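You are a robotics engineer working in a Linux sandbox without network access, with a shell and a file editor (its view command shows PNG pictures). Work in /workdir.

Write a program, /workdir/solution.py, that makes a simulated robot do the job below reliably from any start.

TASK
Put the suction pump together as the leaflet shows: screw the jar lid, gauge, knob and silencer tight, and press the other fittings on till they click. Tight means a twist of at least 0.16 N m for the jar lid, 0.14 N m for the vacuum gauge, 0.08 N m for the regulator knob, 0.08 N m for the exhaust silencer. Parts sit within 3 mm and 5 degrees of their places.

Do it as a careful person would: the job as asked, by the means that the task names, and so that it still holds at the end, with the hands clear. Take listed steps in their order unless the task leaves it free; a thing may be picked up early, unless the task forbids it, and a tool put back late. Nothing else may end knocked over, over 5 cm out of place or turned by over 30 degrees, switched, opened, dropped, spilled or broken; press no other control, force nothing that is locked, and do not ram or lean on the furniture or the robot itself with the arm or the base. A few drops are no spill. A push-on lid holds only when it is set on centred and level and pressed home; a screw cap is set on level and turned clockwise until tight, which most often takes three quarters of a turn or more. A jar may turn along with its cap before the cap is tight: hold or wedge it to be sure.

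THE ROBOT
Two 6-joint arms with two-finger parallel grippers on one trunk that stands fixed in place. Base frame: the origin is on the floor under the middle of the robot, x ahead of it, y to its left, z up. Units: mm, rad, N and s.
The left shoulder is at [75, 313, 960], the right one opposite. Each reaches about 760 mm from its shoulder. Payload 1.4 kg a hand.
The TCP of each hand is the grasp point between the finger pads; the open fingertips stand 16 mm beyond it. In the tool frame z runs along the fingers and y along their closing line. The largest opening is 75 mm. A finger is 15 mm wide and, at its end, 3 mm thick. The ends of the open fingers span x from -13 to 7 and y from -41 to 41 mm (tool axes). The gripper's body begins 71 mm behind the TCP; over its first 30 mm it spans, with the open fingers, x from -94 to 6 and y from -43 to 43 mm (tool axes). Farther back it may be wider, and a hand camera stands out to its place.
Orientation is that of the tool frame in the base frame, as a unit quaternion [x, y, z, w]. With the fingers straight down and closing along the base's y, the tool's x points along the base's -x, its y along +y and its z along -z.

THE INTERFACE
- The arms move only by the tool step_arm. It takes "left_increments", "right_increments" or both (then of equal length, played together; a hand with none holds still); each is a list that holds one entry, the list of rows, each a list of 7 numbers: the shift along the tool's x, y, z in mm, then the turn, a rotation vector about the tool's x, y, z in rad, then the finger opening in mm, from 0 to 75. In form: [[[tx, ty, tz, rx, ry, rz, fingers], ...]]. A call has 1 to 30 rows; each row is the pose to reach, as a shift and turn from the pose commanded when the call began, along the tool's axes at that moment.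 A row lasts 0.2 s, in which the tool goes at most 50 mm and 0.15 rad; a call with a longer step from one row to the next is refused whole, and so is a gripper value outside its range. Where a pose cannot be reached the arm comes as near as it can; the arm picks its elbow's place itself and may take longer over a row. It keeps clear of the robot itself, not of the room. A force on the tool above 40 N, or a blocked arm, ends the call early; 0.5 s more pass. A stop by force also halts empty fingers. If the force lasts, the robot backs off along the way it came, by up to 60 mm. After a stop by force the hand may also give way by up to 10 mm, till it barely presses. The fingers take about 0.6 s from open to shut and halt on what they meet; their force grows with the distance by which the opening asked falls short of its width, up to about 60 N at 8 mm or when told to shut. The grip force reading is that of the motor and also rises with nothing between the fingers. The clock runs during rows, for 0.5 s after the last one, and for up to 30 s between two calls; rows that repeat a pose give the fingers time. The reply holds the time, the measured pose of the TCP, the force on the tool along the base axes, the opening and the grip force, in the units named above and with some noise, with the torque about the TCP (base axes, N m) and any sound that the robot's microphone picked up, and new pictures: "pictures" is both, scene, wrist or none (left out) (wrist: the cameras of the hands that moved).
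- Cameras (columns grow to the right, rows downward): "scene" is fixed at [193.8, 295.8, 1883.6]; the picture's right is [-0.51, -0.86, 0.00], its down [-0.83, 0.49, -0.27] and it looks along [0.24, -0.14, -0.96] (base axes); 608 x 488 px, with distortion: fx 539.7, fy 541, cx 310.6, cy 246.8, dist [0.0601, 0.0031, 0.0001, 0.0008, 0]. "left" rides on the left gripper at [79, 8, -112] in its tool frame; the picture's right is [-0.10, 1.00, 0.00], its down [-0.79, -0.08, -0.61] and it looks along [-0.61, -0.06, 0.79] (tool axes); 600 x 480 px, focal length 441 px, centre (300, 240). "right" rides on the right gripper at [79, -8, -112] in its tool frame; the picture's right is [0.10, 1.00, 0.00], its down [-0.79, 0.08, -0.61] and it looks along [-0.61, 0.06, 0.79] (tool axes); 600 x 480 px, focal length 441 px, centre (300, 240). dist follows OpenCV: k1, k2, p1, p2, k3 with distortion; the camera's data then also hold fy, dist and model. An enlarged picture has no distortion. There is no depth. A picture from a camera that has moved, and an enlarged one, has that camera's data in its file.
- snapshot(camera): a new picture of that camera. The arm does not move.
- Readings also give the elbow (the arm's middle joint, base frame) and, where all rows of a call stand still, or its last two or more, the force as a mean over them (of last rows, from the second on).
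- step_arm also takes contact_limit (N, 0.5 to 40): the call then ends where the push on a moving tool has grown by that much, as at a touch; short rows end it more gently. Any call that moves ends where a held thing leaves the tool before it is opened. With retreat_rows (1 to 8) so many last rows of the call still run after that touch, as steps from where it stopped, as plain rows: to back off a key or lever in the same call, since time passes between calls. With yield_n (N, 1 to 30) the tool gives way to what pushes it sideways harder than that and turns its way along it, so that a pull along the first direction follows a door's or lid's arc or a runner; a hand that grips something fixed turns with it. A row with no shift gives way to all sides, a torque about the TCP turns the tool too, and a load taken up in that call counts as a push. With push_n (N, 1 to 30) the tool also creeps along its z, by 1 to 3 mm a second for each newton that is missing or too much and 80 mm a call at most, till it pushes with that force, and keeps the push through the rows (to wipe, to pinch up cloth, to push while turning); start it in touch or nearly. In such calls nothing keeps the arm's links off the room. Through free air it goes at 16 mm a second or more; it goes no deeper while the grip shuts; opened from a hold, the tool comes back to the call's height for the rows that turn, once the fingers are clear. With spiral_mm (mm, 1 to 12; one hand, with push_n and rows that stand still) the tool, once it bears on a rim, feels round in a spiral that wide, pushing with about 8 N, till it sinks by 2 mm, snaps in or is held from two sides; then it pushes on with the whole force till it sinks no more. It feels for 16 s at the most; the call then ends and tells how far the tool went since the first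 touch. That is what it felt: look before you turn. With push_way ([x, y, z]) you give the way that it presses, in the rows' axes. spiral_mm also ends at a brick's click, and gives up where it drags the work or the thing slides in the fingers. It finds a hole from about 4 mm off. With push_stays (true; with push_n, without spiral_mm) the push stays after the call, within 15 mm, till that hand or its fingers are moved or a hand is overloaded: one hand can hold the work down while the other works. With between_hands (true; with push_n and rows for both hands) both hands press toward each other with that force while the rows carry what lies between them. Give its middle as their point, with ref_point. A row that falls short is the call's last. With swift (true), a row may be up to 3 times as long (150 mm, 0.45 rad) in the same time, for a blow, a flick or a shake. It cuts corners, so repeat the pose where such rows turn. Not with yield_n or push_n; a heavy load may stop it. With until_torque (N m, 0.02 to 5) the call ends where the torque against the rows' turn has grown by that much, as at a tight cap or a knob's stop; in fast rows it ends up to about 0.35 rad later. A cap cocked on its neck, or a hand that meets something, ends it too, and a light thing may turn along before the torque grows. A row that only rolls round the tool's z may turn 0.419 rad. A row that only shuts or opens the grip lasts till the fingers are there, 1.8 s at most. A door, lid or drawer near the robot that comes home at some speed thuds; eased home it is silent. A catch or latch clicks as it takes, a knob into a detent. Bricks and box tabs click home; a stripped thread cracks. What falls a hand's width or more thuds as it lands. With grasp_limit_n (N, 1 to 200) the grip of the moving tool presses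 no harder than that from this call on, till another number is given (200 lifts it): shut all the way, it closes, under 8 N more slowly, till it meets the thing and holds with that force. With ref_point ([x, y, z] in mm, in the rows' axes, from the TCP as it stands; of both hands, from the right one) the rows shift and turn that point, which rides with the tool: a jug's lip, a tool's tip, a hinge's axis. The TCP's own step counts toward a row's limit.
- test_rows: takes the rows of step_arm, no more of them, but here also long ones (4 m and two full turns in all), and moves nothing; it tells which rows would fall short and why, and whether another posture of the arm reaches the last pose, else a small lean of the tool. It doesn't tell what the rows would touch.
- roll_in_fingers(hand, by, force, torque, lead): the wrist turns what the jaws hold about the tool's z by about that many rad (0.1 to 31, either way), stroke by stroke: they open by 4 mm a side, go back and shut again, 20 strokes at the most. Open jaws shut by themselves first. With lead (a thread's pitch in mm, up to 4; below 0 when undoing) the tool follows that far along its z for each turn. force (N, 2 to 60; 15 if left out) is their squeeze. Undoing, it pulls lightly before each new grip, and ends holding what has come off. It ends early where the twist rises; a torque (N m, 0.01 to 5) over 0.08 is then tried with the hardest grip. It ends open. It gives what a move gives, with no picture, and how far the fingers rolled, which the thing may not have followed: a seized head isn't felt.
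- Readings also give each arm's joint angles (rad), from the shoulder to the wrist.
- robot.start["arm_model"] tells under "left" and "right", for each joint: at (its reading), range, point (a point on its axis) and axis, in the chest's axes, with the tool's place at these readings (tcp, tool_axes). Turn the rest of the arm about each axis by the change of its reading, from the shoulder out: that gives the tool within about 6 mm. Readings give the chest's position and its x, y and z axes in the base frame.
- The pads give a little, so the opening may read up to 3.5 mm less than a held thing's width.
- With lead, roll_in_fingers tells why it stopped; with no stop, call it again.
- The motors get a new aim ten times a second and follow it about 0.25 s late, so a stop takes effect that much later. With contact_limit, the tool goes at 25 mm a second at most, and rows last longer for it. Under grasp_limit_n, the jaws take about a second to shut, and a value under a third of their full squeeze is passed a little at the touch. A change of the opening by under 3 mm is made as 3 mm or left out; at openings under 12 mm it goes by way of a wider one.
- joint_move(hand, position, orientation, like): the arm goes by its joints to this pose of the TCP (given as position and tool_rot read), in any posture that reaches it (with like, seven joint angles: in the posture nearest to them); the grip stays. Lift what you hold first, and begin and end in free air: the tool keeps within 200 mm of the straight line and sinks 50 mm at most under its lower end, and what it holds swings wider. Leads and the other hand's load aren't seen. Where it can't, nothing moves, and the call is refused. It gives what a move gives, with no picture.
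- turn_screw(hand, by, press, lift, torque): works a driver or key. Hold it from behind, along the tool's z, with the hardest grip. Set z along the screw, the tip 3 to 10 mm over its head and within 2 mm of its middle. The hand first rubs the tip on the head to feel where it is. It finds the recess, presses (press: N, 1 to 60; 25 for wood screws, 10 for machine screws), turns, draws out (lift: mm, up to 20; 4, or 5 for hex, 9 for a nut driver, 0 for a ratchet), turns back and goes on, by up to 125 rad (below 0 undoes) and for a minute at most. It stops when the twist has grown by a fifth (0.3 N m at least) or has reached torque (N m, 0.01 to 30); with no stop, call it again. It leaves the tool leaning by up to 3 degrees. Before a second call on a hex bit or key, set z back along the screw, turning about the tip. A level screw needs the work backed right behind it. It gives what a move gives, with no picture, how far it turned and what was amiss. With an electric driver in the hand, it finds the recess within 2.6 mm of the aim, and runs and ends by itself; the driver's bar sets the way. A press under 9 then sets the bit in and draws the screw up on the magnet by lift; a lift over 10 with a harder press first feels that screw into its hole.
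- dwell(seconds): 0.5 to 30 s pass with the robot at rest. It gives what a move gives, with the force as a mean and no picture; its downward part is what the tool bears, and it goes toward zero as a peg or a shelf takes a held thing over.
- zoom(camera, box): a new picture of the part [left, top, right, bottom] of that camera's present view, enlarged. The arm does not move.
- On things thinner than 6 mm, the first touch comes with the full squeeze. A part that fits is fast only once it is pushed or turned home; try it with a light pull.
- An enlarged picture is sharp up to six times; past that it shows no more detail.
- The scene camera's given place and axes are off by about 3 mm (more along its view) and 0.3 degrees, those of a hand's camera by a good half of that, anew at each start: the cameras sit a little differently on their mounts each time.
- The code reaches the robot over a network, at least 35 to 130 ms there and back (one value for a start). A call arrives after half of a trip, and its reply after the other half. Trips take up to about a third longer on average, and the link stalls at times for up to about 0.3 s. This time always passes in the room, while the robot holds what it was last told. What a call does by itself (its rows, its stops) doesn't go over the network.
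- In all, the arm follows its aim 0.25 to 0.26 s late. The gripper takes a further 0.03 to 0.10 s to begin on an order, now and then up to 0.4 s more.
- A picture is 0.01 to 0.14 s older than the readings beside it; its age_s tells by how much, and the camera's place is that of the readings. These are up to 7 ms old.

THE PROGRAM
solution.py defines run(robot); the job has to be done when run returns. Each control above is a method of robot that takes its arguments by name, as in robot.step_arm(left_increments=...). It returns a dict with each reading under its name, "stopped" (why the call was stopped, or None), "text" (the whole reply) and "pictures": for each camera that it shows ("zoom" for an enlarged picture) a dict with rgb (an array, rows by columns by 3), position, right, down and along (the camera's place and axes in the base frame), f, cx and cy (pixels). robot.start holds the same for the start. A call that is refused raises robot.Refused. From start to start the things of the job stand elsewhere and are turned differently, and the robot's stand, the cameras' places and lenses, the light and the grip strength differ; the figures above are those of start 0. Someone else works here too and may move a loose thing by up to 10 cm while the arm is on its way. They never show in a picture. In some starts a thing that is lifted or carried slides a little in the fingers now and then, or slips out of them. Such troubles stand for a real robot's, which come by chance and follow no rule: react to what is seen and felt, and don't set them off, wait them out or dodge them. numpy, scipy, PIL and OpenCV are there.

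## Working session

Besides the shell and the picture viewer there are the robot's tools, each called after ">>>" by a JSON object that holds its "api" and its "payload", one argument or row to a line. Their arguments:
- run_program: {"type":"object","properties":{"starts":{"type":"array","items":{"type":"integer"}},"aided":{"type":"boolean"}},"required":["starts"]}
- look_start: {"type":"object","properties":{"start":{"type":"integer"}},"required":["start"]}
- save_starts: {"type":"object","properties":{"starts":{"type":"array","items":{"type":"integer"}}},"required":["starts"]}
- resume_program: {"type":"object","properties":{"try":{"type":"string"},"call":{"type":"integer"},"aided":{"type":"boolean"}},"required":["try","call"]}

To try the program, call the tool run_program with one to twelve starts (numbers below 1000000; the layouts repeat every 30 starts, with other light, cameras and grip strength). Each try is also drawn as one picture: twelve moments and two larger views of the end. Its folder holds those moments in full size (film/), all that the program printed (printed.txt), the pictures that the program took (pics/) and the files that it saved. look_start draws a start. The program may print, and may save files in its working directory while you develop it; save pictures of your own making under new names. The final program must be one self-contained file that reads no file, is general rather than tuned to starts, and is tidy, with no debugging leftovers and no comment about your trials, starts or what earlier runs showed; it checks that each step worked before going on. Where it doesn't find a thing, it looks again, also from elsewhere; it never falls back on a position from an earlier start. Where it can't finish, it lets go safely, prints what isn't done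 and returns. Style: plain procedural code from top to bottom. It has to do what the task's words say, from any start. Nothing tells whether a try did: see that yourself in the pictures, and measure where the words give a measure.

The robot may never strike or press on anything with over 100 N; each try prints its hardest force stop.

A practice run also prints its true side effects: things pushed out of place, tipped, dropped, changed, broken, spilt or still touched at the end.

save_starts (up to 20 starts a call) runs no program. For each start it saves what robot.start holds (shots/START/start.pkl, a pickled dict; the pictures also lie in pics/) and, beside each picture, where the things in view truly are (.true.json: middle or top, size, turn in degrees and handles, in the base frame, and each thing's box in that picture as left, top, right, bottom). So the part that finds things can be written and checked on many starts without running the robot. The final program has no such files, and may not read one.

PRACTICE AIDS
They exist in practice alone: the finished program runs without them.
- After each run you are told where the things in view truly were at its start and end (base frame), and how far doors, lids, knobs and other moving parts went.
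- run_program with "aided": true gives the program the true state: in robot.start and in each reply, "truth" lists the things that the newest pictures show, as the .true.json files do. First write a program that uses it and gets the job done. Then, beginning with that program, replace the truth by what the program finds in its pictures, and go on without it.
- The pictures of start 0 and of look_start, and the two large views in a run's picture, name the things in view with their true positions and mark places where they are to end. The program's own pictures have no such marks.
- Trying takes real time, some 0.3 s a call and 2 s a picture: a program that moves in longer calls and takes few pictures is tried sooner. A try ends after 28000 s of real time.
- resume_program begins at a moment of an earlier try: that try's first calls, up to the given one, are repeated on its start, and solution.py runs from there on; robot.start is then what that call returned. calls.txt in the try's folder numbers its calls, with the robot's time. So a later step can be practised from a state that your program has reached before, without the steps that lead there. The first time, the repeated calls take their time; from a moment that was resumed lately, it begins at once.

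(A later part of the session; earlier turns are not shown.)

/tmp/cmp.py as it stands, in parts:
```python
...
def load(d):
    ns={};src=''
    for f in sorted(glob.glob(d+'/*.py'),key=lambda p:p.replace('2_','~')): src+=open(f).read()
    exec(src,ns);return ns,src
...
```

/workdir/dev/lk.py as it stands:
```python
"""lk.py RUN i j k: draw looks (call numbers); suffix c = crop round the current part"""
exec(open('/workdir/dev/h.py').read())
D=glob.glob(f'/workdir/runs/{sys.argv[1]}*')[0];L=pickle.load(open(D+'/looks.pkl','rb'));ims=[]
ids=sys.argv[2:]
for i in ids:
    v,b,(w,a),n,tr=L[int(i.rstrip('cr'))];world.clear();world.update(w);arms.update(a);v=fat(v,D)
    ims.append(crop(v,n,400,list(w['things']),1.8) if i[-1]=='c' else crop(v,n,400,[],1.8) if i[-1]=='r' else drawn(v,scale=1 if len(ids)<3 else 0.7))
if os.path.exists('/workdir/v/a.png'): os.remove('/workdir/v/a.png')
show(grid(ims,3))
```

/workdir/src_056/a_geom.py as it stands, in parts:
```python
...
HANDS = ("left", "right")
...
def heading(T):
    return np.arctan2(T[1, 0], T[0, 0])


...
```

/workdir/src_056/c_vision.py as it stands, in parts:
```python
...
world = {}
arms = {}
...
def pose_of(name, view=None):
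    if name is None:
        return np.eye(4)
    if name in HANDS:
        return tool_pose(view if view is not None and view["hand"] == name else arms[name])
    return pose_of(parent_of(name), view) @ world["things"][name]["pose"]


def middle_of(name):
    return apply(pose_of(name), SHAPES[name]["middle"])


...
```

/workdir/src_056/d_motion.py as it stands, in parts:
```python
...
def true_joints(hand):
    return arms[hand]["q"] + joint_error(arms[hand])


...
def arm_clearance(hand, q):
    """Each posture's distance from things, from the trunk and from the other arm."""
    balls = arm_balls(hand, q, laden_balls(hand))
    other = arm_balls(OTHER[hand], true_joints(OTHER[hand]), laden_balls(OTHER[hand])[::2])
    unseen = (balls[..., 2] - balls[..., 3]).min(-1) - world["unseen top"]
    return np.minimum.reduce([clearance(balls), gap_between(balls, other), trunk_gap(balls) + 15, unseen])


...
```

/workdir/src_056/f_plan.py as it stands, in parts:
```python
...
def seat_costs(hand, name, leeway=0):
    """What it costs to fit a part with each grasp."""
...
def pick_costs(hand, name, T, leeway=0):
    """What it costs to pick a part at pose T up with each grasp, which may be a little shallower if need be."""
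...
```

```bash
cd /workdir && export OMP_NUM_THREADS=1 OPENBLAS_NUM_THREADS=1; cat > dev/tr.py <<'E'
"""tr.py RUN name...: changes of true poses"""
import pickle,glob,sys
for d in sorted(glob.glob(f'/workdir/runs/{sys.argv[1]}*/log.pkl')):
    M,log=pickle.load(open(d,'rb'))
    for nm in sys.argv[2:]:
        last=None;o=[]
        for n,(name,kw,r) in log.items():
            for t in r.get('truth',[]):
                if nm in t['name'] and (t['centre'],t['tilt'])!=last: last=(t['centre'],t['tilt']);o.append('#%d%s/%s'%(n,[round(x) for x in t['centre']],t['tilt']))
        print(nm,*o[-10:])
E
python dev/tr.py 056_start54 pipe filter handle; python dev/tr.py 056_start51 pipe filter; grep -n "wand" runs/056_start54/o.txt | head; python dev/lk.py 056_start54 520 672 684 700 702 713
```

```text
pipe #506[457, 102, 931]/5 #508[456, 104, 918]/5 #510[457, 103, 904]/5 #511[457, 102, 903]/4 #513[457, 104, 901]/1 #514[456, 104, 901]/1 #515[456, 104, 900]/1 #516[456, 104, 900]/0 #674[454, 106, 902]/2 #707[455, 106, 902]/2
filter #455[458, 146, 882]/1 #456[458, 145, 875]/3 #459[458, 145, 873]/3 #460[458, 145, 871]/3 #461[458, 145, 867]/3 #463[458, 145, 867]/2 #511[457, 145, 867]/2 #513[457, 145, 867]/1 #515[457, 145, 867]/0 #674[457, 146, 867]/2
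handle #689[467, 131, 1051]/85 #699[397, 200, 913]/2 #701[399, 198, 894]/2 #703[398, 198, 894]/2 #704[398, 198, 882]/2 #705[398, 198, 881]/2 #706[398, 197, 879]/2 #707[398, 197, 878]/2 #708[398, 197, 878]/1 #709[398, 197, 877]/0
pipe #641[532, -35, 921]/8 #643[533, -35, 920]/8 #646[533, -32, 915]/2 #647[533, -40, 921]/3 #649[535, -39, 919]/2 #650[535, -39, 917]/3 #651[534, -39, 917]/3 #653[535, -38, 903]/3 #657[535, -38, 901]/2 #677[535, -39, 901]/1
filter #596[529, 1, 879]/1 #597[530, 1, 880]/1 #598[530, 2, 880]/1 #599[530, 2, 876]/2 #602[530, 2, 872]/2 #603[530, 2, 867]/2 #653[530, 2, 867]/1 #656[531, 2, 867]/1 #657[531, 2, 867]/2 #677[531, 2, 867]/1
252:1114 #520 == wand None
258:1131 #527 == wand right
264:1150 #537 == wand holster
265:   seat wand 0.67  d[1 0 0] tilt 0/1
```

View /workdir/v/a.png

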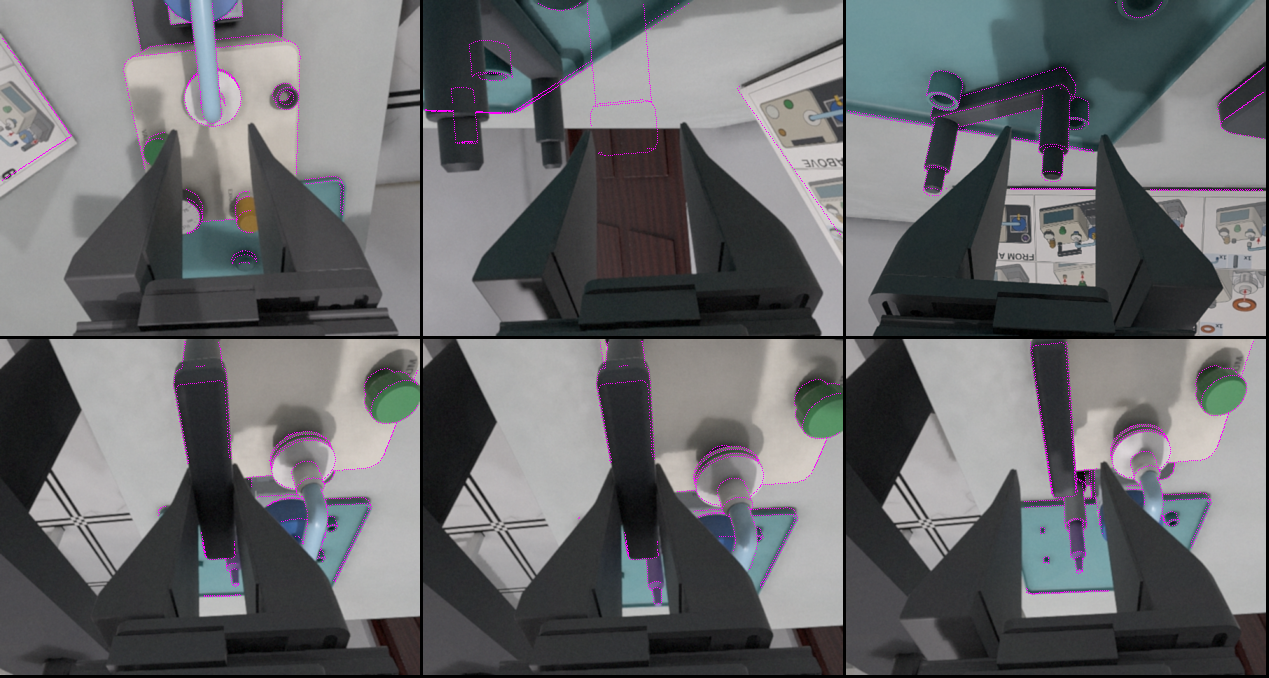

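```bash
cd /workdir && export OMP_NUM_THREADS=1 OPENBLAS_NUM_THREADS=1; cat > /tmp/t.py <<'E'
exec(open('/workdir/dev/h.py').read())
D='/workdir/runs/056_start54'
M,log=pickle.load(open(D+'/log.pkl','rb'))
print('pipe seen',[n for n,(a,k,r) in log.items() if n>516 and any('pipe' in t['name'] for t in r.get('truth',[]))][-60:])
last=None
for n,(a,k,r) in log.items():
    for t in r.get('truth',[]):
        if 'handle' in t['name'] and (t['centre'],t['tilt'])!=last and n<690: last=(t['centre'],t['tilt']);print(n,last,t['yaw'])
(w,a),n,tr=pickle.load(open(D+'/cp_668.pkl','rb'));world.update(w);arms.update(a)
for m in M:
    if 664<m['n']<682:
        r=log[m['n']][2];h=m['hand'];arms[h]['q']=m['q']
        print(m['n'],h,m['by'],m['rows'],r[h+'_position'],r[h+'_wrist_force'],'lag',(m['c']-m['q']).round(3),'clear %.0f'%arm_clearance(h,true_joints(h)))
for c in (546,563):
  (w,a),n,tr=pickle.load(open(D+f'/cp_{c}.pkl','rb'));world.update(w);arms.update(a)
  print(middle_of('handle'),np.degrees(heading(pose_of('handle'))),middle_of('leaflet'),np.degrees(heading(pose_of('leaflet'))),tr['suction pump leaflet']['centre'],tr['suction pump leaflet']['yaw'])
  for lee in (0,2.5,5,7.5,10): print(lee,[(np.isfinite(pick_costs(h,'handle',pose_of('handle'),lee)).sum(),np.isfinite(seat_costs(h,'handle',lee/3)).sum()) for h in HANDS])
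E
python /tmp/t.py; sed -n 1,147p src/d_motion.py
```

```text
pipe seen [654, 655, 656, 657, 658, 659, 660, 661, 662, 663, 664, 665, 666, 667, 668, 669, 670, 671, 672, 673, 674, 675, 676, 677, 678, 679, 680, 681, 682, 683, 684, 685, 687, 688, 689, 690, 691, 692, 693, 694, 695, 696, 697, 698, 699, 700, 701, 702, 703, 704, 705, 706, 707, 708, 709, 710, 711, 712, 713, 714]
1 ([584.0, -100.0, 775.0], 3) -53.0
284 ([584.0, -99.0, 775.0], 3) -54.0
671 ([543.0, -128.0, 776.0], 180) -54.0
687 ([543.0, -127.0, 777.0], 180) -55.0
688 ([543.0, -127.0, 821.0], 180) -55.0
689 ([467.0, 131.0, 1051.0], 85) 17.0
665 right travel 15 [539.4, -267.9, 888.6] [-4.1, 1.9, -1.1] lag [-0.    0.02 -0.01  0.01 -0.01 -0.01] clear 60
667 right travel 12 [530.5, -213.4, 934.9] [2.4, 0.1, -0.4] lag [ 0.01 -0.03  0.01 -0.01  0.01 -0.01] clear 60
669 right travel 26 [180.3, -455.4, 1022.2] [1.1, -1.1, 1.3] lag [-0.   -0.01  0.02  0.01  0.01  0.02] clear 60
671 left travel 30 [584.3, -106.9, 810.7] [-2.6, 0.9, 0.3] lag [ 0.    0.03 -0.01 -0.   -0.01 -0.01] clear -3
673 left glide 6 [577.6, -98.5, 820.4] [3.4, -2.6, -0.3] lag [-0.01 -0.04  0.01 -0.   -0.02 -0.01] clear -10
674 left travel 25 [193.7, 462.0, 1018.2] [1.8, 1.6, 1.7] lag [-0.01 -0.01  0.01  0.01  0.01  0.01] clear 60
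675 right travel 17 [376.6, -124.9, 891.8] [0.6, -0.7, 1.4] lag [ 0.01  0.01  0.02 -0.02  0.01  0.01] clear 60
677 right travel 12 [493.0, -29.7, 912.5] [-3.6, -3.0, -0.7] lag [ 0.01  0.03 -0.03  0.01  0.01  0.01] clear 55
679 right travel 13 [516.9, -197.7, 984.0] [-5.5, 1.0, -2.4] lag [-0.    0.01  0.01 -0.01 -0.02 -0.  ] clear 60
681 right travel 9 [504.3, -145.8, 925.8] [3.3, -0.9, 0.7] lag [ 0.01 -0.03  0.01 -0.01  0.01  0.01] clear 60

# ---------------------------------------------------------------- reach and clearance

TRUNK = np.array([block(165, 435, 790, 890), drum(145, 0, 880), drum(60, 880, 1900), drum(65, 880, 990, 60, 300),
                  drum(65, 880, 990, 60, -300)])


class Setback(Exception):
    """A step didn't go as planned."""


def attempt(what, step, *arguments):
    """Runs a step, and tells of a setback in it. Returns whether there was none."""
    try:
        step(*arguments)
    except (Setback, ValueError, world["robot"].Refused) as setback:
        print(f"{what}: {setback}")
        return False
    return True


def true_joints(hand):
    return arms[hand]["q"] + joint_error(arms[hand])


def joints_at(hand, T):
    """The true joint angles for a tool pose or a stack of them."""
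    return joints_for(hand, inverse(root_error(hand)) @ T)


def joint_room(hand, q):
    """How far true joint angles stay from the limits and from a stretched elbow; negative if out of reach."""
    read = q - arms[hand]["calibration"][OFFSET]
    room = np.minimum(read - JOINT_LOW, JOINT_HIGH - read).min(-1)
    return np.nan_to_num(np.minimum(room, (read[..., 2] - 0.53) / 2) - 0.03, nan=-1)


def finger_balls():
    """Balls (x, y, z, radius) that fill the finger on the +y side when the hand is shut."""
    sections, balls = np.array(FINGER), []
    for z in (14.5, 11, 7, 2, -4, -11, -19, -28, -38, -49, -58):
        front, back, inner, outer = (np.interp(z, sections[:, 0], sections[:, k]) for k in (1, 2, 3, 4))
        r = max((outer - inner) / 2 + 0.3, 1.5)
        count = int((front - back - 2 * r) / (4 + r)) + 2
        balls += [(x, inner + r, z, r) for x in np.linspace(back + r - 2, front - r, count)]
    return np.array(balls)


FINGER_BALLS = finger_balls()
BODY_BALLS = np.array([(x, y, -79, 14) for x in np.linspace(-88, -5, 5) for y in np.linspace(-32, 32, 4)]
                      + [(-44, 0, z, 34) for z in (-112, -140, -166)] + [(x, 0, -118, 16) for x in (0, 22, 44, 62)]
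                      + [(86, y, -121, 21) for y in (-7, 7)], float)


def hand_balls(opening):
    finger = FINGER_BALLS + (0, opening / 2, 0, 0)
    return np.vstack([finger, finger * (1, -1, 1, 1), BODY_BALLS])


def part_balls(name, T):
    """Points on the skin of a part at pose T, as balls of no size."""
    solid = SHAPES[name]
    skin = np.vstack([solid["a"] + (solid["b"] - solid["a"]) * share for share in np.linspace(0, 1, 10)])
    skin = skin[np.unique(np.rint(skin / max(5, solid["radius"] / 6)), axis=0, return_index=True)[1]]
    return np.c_[apply(T, skin), np.zeros(len(skin))]


def carried(T, balls):
    points = apply(T, balls[:, :3])
    return np.concatenate([points, np.broadcast_to(balls[:, 3:], points.shape[:-1] + (1,))], -1)


def arm_balls(hand, q, at_tool):
    """Balls that fill an arm and the given balls at its tool, for true joint angles or a stack of them."""
    T, hinges, axes = chain(hand, q)
    centres = [hinges[..., k, :] + (hinges[..., k + 1, :] - hinges[..., k, :]) * share
               for k, shares in ((1, (0.5, 0.75, 1)), (2, (0.2, 0.4, 0.6, 0.8, 1))) for share in shares]
    centres += [hinges[..., 4, :] + axes[..., 4, :] * SIDE[hand] * reach for reach in (-45, 60)]
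    links = apply(root_error(hand), np.stack(centres, -2))
    links = np.concatenate([links, np.full(links.shape[:-1] + (1,), 45.0)], -1)
    return np.concatenate([links, carried(root_error(hand) @ T, at_tool)], -2)


def bulk_distance(bulk, points):
    beyond = np.abs(points[..., None, :] - bulk[:, :3]) - bulk[:, 3:6]
    x, y, z = beyond[..., 0] + bulk[:, 6], beyond[..., 1] + bulk[:, 6], beyond[..., 2]
    flat = np.hypot(np.maximum(x, 0), np.maximum(y, 0)) + np.minimum(np.maximum(x, y), 0) - bulk[:, 6]
    return (np.hypot(np.maximum(flat, 0), np.maximum(z, 0)) + np.minimum(np.maximum(flat, z), 0)).min(-1)


def gap_to(balls, name, T, most=60.0):
    """The least distance of each set of balls from a thing at pose T, or most if that is less."""
    solid = SHAPES[name]
    local = apply(inverse(T), balls[..., :3])
    near = (np.abs(local - solid["middle"]) < solid["corners"].max(0) - solid["middle"] + most + balls[..., 3:]).all(-1)
    gaps = np.full(near.shape, float(most))
    gaps[near] = bulk_distance(solid["bulk"], local[near]) - balls[near][:, 3]
    return np.minimum(gaps.min(-1), most)


def clearance(balls, without=(), most=60.0):
    """The least distance of each set of balls from the table, the wall on its left and the things on it."""
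    gaps = np.minimum(balls[..., 2] - TABLE_Z, world["wall"] - balls[..., 1]) - balls[..., 3]
    gaps = np.minimum(gaps.min(-1), most)
    for name in world["things"]:
        if name not in without and parent_of(name) not in HANDS:
            gaps = np.minimum(gaps, gap_to(balls, name, pose_of(name), most))
    return gaps


def trunk_gap(balls):
    """How far an arm's balls keep from the robot's trunk, from the forearm on."""
    return (bulk_distance(TRUNK, balls[..., 4::2, :3]) - balls[..., 4::2, 3]).min(-1)


def gap_between(balls, others):
    a, b = balls[..., :3], others[:, :3]
    squares = (a ** 2).sum(-1)[..., None] + (b ** 2).sum(-1) - 2 * a @ b.T
    return (np.sqrt(np.maximum(squares, 0)) - balls[..., 3:] - others[:, 3]).min((-1, -2))


def held_by(hand):
    return next((name for name in world["things"] if parent_of(name) == hand), None)


def lose(name):
    """Forgets a part that is no longer where it was, but for the place to look first."""
    world["lost"][name] = middle_of(name)
    del world["things"][name]


def laden_balls(hand):
    """The hand as it is, with what it holds."""
    name, balls = held_by(hand), hand_balls(arms[hand]["opening"])
    return np.vstack([balls, part_balls(name, world["things"][name]["pose"])]) if name else balls


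def arm_clearance(hand, q):
    """Each posture's distance from things, from the trunk and from the other arm."""
    balls = arm_balls(hand, q, laden_balls(hand))
    other = arm_balls(OTHER[hand], true_joints(OTHER[hand]), laden_balls(OTHER[hand])[::2])
    unseen = (balls[..., 2] - balls[..., 3]).min(-1) - world["unseen top"]
    return np.minimum.reduce([clearance(balls), gap_between(balls, other), trunk_gap(balls) + 15, unseen])


# ---------------------------------------------------------------- moving the arms
Traceback (most recent call last):
  File "/tmp/t.py", line 16, in <module>
    print(middle_of('handle'),np.degrees(heading(pose_of('handle'))),middle_of('leaflet'),np.degrees(heading(pose_of('leaflet'))),tr['suction pump leaflet']['centre'],tr['suction pump leaflet']['yaw'])
          ~~~~~~~~~^^^^^^^^^^
  File "/workdir/src/c_vision.py", line 64, in middle_of
    return apply(pose_of(name), SHAPES[name]["middle"])
                 ~~~~~~~^^^^^^
  File "/workdir/src/c_vision.py", line 60, in pose_of
    return pose_of(parent_of(name), view) @ world["things"][name]["pose"]
                                            ~~~~~~~~~~~~~~~^^^^^^
KeyError: 'handle'
```

```bash
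cd /workdir && export OMP_NUM_THREADS=1 OPENBLAS_NUM_THREADS=1; sed -n 147,337p src/d_motion.py; sed -i 's/for c in (546,563):/for c in (555,563,571,668):/; s/  print(middle_of(.handle.),np/  if "handle" not in world["things"]: continue\n&/' /tmp/t.py; python /tmp/t.py | tail -7
```

```text
STIFFNESS = np.array([80.0, 80, 80, 10, 10, 10])
# How far a joint trails its command through friction, and how much that and its droop grow with the weight's lever.
FRICTION = np.array([0.0065, 0.009, 0.0085, 0.012, 0.0115, 0.012])
BINDING = np.array([0, 0.068, 0.024, 0.028, 0.12, 0])
DROOP = np.array([0, 0.022, 0.008, 0.014, 0.095, 0])
BACK_AND_ON = np.array([[-1], [1]])
DRAG = np.array([0.3, 0.3, 0.3, 0.75, 0.75, 0.75])
SWEEP = np.array([20, 20, 16, 9, 7, 5])
PARKED = np.array([-0.9, -0.15, 1.8, 1.4, np.pi / 2, 0.0])


def take_in(reply):
    for hand, arm in arms.items():
        q = np.delete(reply[hand + "_joint angles"], 2)
        levers, miss = jacobian(hand, q)[:3], reply[hand + "_position"] - forward(hand, q)[:3, 3]
        q += levers.T @ np.linalg.solve(levers @ levers.T + 4e4 * np.eye(3), miss)
        arm["lag"] = np.clip(arm["lag"] + (q - arm.get("q", q)) / 0.004, -1, 1)
        arm.update(q=q, levers=weight_levers(hand, q), opening=reply[hand + "_opening"],
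                   force=np.array(reply.get(hand + "_mean force", reply[hand + "_wrist_force"])))
    world["heard"] += " ".join(line for line in reply["text"].splitlines() if line.startswith("heard"))
    return reply


def rest_here(hand):
    """Makes the arm's present pose its commanded one."""
    arm = arms[hand]
    q = np.clip(arm["q"], JOINT_LOW + 0.01, JOINT_HIGH - 0.01)
    T = forward(hand, q)
    arm.update(command=q, push=np.zeros(3))
    try:
        take_in(world["robot"].joint_move(hand=hand, position=T[:3, 3].tolist(), like=np.insert(q, 2, 0).tolist(),
                                          orientation=Rotation.from_matrix(T[:3, :3]).as_quat().tolist()))
    except world["robot"].Refused as refusal:
        print(f"The {hand} arm keeps its last command: {refusal}")


def strides(hand, path):
    """The size of each step between joint vectors: the tool's shift in mm, or what its or a joint's turn is worth."""
    T = forward(hand, path)
    turns = rot_vector(T[1:, :3, :3] @ np.swapaxes(T[:-1, :3, :3], 1, 2))
    return np.maximum.reduce([np.linalg.norm(np.diff(T[:, :3, 3], axis=0), axis=1), 310 * np.linalg.norm(turns, axis=1),
                              200 * np.abs(np.diff(path, axis=0)).max(1)])


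def drive(hand, commands, opening=None, **options):
    """Sends the motors through joint commands, one row each unless a step is too long; half-way the opening may change.

    Returns whether a torque limit among the options ended the move.
    """
    arm = arms[hand]
    path = np.vstack([arm["command"], np.clip(commands, JOINT_LOW + (0, 0, 0.3, 0, 0, 0) + 0.005, JOINT_HIGH - 0.005)])
    counts = (strides(hand, path) / (115 if options.get("swift") else 45)).astype(int) + 1
    path = np.vstack([np.linspace(a, b, n + 1)[1:] for a, b, n in zip(path, path[1:], counts)])
    grips = np.full(len(path), float(arm["grip"]))
    if opening is not None:
        arm["grip"] = grips[len(path) // 2:] = opening
    for piece in np.array_split(np.arange(len(path)), (len(path) + 29) // 30):
        steps = inverse(forward(hand, arm["command"])) @ forward(hand, path[piece])
        rows = np.c_[steps[:, :3, 3], rot_vector(steps[:, :3, :3]), grips[piece]]
        reply = take_in(world["robot"].step_arm(**{hand + "_increments": [rows.tolist()]}, **options))
        arm["command"], stopped = path[piece[-1]], reply["stopped"]
        if stopped:
            for each in HANDS:
                rest_here(each)
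            if "left the tool" in stopped and held_by(hand):
                lose(held_by(hand))
            if "torque" not in stopped:
                raise Setback(f"the {hand} arm was {stopped}")
            return True
        if held_by(hand) and arm["opening"] < arm["hold"]["width"] / 2 - 1:
            lose(held_by(hand))
            raise Setback("it has slipped out of the fingers")
        if "out of reach" in reply["text"]:
            rest_here(hand)
            break
    return False


def friction(hand, q):
    """How far each joint's command has to lead in order to turn it back, and on."""
    levers = weight_levers(hand, q)
    levers[1] -= 0.6 * levers[2]
    return arms[hand]["friction"] + BACK_AND_ON * BINDING * np.abs(levers) - DROOP * levers


def holding(hand, q, lead=0):
    """The command under which an arm at q keeps up its push and is about to turn each joint back (-1) or on (1)."""
    back, on = friction(hand, q)
    load = jacobian(hand, q + joint_error(arms[hand]), PAD)[:3].T @ arms[hand]["push"] / 1000 / STIFFNESS
    return q + load + (on + back) / 2 + (on - back) / 2 * lead


def commands_along(hand, path, pace, rest):
    """Commands that follow true joint angles at pace mm a row, leading each joint by its friction and drag."""
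    arm = arms[hand]
    if joint_room(hand, path).min() < -0.15:
        raise Setback(f"the way is out of the {hand} arm's reach")
    path = np.vstack([arm["q"], path - joint_error(arm)])
    path = np.vstack([path[0]] + [np.linspace(a, b, 7)[1:] for a, b in zip(path, path[1:])])
    clock = np.r_[0, np.cumsum(strides(hand, path) / pace + 1e-9)]
    speed = np.r_[0.5, np.ones(int(clock[-1])), 0.6, 0.2]
    times = np.r_[0, np.cumsum(speed)] / speed.sum() * clock[-1]
    path = np.stack([np.interp(times, clock, column) for column in path.T], 1)
    rates = np.gradient(np.vstack([path, path[-1]]), axis=0)
    lead, commands = np.zeros(6), []
    for k in range(1, len(path)):
        lead = np.clip(lead + (path[k] - path[k - 1]) / 0.002, -1, 1)
        commands.append(holding(hand, path[k], lead) + DRAG * rates[k])
    arm["lead"] = lead
    return commands + [holding(hand, path[-1], lead)] * rest


def glide(hand, poses, pace=12.0, rest=1):
    """Moves the tool along straight lines through the poses."""
    path, here = [], tool_pose(arms[hand])
    for T in poses:
        step = difference(T, here)
        count = int(max(length(step[:3]) / 8, length(step[3:]) / 0.05)) + 1
        path += [nudged(here, step * (k + 1) / count) for k in range(count)]
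        here = T
    drive(hand, commands_along(hand, joints_at(hand, np.array(path)), pace, rest))


def is_free(hand, a, b, ends):
    """Whether the way from one posture to another keeps its margin, or near a route's ends as clear as these are."""
    path = np.linspace(a, b, int(np.abs(b - a) @ SWEEP) + 3)
    for part in (path[1::5], path):
        places = forward(hand, part)[:, :3, 3]
        needed = [np.minimum(margin, gap - 2 + margin / 140 * np.linalg.norm(places - end, axis=1))
                  for end, gap, margin in ends]
        if (arm_clearance(hand, part) < np.min(needed, 0)).any():
            return False
    return not held_by(hand) or places[:, 0].min() > min(260, *(end[0] - 10 for end, *_ in ends))


def route(hand, goal, margin=28):
    """Joint waypoints to a goal, from two trees of free ways that grow about the straight one until they meet."""
    start, random = true_joints(hand), world["random"]
    ends = [(forward(hand, q)[:3, 3], min(arm_clearance(hand, q), margin), margin) for q in (start, goal)]
    if is_free(hand, start, goal, ends):
        return [goal]
    trees = [[[start]], [[goal]]]
    for count in range(1200):
        aside = random.normal(size=6) * (0.4, 0.4, 0.5, 0.6, 0.5, 0.4) - (0, 0.4, 0, 0, 0, 0)
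        aim = start + (goal - start) * random.uniform() + (0.1 + count / 700) * aside
        aim = np.clip(aim, JOINT_LOW + 0.12, JOINT_HIGH - 0.12)
        ways = [min(tree, key=lambda way: np.abs(way[-1] - aim) @ SWEEP) for tree in trees]
        grown, other = ways[count % 2], ways[1 - count % 2]
        via = grown[-1] + (aim - grown[-1]) * random.uniform(0.2, 1)
        if joint_room(hand, via) > 0 and is_free(hand, grown[-1], via, ends):
            trees[count % 2].append(grown + [via])
            if is_free(hand, via, other[-1], ends):
                return shortened(hand, ways[0] + [via] + ways[1][::-1], ends)
    if margin > 7:
        return route(hand, goal, margin / 2)
    raise Setback(f"no free way for the {hand} arm")


def shortened(hand, way, ends):
    """The waypoints after the first that can't be left out."""
    if len(way) == 1:
        return []
    farthest = next(k for k in range(len(way) - 1, 0, -1) if k == 1 or is_free(hand, way[0], way[k], ends))
    return [way[farthest]] + shortened(hand, way[farthest:], ends)


def travel(hand, goal, opening=None, rest=2):
    """Brings an arm to true joint angles round what is in the way, and learns its friction from where it stops."""
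    arm = arms[hand]
    if np.isnan(goal).any():
        raise Setback(f"the place is out of the {hand} arm's reach")
    arm["opening"] = max(arm["opening"], opening or 0)
    path = np.array(route(hand, goal))
    arm["error"] = np.zeros(6)
    drive(hand, commands_along(hand, path, 38, rest), opening)
    if np.abs(true_joints(hand) - goal).max() > 0.1:
        raise Setback(f"the {hand} arm didn't get where it was sent")
    surprise = np.clip(arm["command"] - arm["q"] - friction(hand, arm["q"]), -0.012, 0.012)
    arm["friction"] += 0.05 * rest * (arm["lead"] == BACK_AND_ON) * surprise


def set_grip(hand, opening, force=200):
    arms[hand]["grip"] = opening
    drive(hand, [arms[hand]["command"]], grasp_limit_n=force)


def snap(hand):
    return make_view(hand, world["robot"].snapshot(camera=hand)["pictures"][hand])


681 right travel 9 [504.3, -145.8, 925.8] [3.3, -0.9, 0.7] lag [ 0.01 -0.03  0.01 -0.01  0.01  0.01] clear 60
[588.33 -97.27 774.07] 126.55039582296422 [803.67  38.01 872.34] -71.67256082915212 [796.0, 44.0, 873.0] -72.0
0 [(np.int64(0), np.int64(22)), (np.int64(0), np.int64(0))]
2.5 [(np.int64(0), np.int64(22)), (np.int64(0), np.int64(0))]
5 [(np.int64(1), np.int64(24)), (np.int64(0), np.int64(0))]
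7.5 [(np.int64(1), np.int64(24)), (np.int64(0), np.int64(0))]
10 [(np.int64(2), np.int64(24)), (np.int64(6), np.int64(0))]
```

```bash
cd /workdir && ls && wc -l src/* && diff -rq src src_056; cat dev/mk.sh
```

```text
data
dev
final_055.py
mont.py
pics
runs
shots
solution.py
src
src_047
src_050
src_053
src_054
src_056
src_pre_tidy
start0
v
   161 src/a_geom.py
    24 src/b2_colours.py
   229 src/b_shapes.py
   132 src/c2_fallen.py
   515 src/c_vision.py
   347 src/d_motion.py
   165 src/e_survey.py
   399 src/f_plan.py
   547 src/g_hands.py
   144 src/h_main.py
  2663 total
# mk.sh dev|final|inline [extra code]
cd /workdir
parts() { (cd src; cat a_*.py b_*.py b2_*.py c_*.py c2_*.py d_*.py e_*.py f_*.py g_*.py h_*.py); }
if [ "$1" = final ]; then parts > solution.py
elif [ "$1" = inline ]; then (parts; grep -v '^for _f in' dev/h.py; cat dev/wrap.py; printf "$2\n") > solution.py
else printf "exec(open('/workdir/dev/h.py').read());exec(open('/workdir/dev/wrap.py').read())\n$2\n" > solution.py; fi
```

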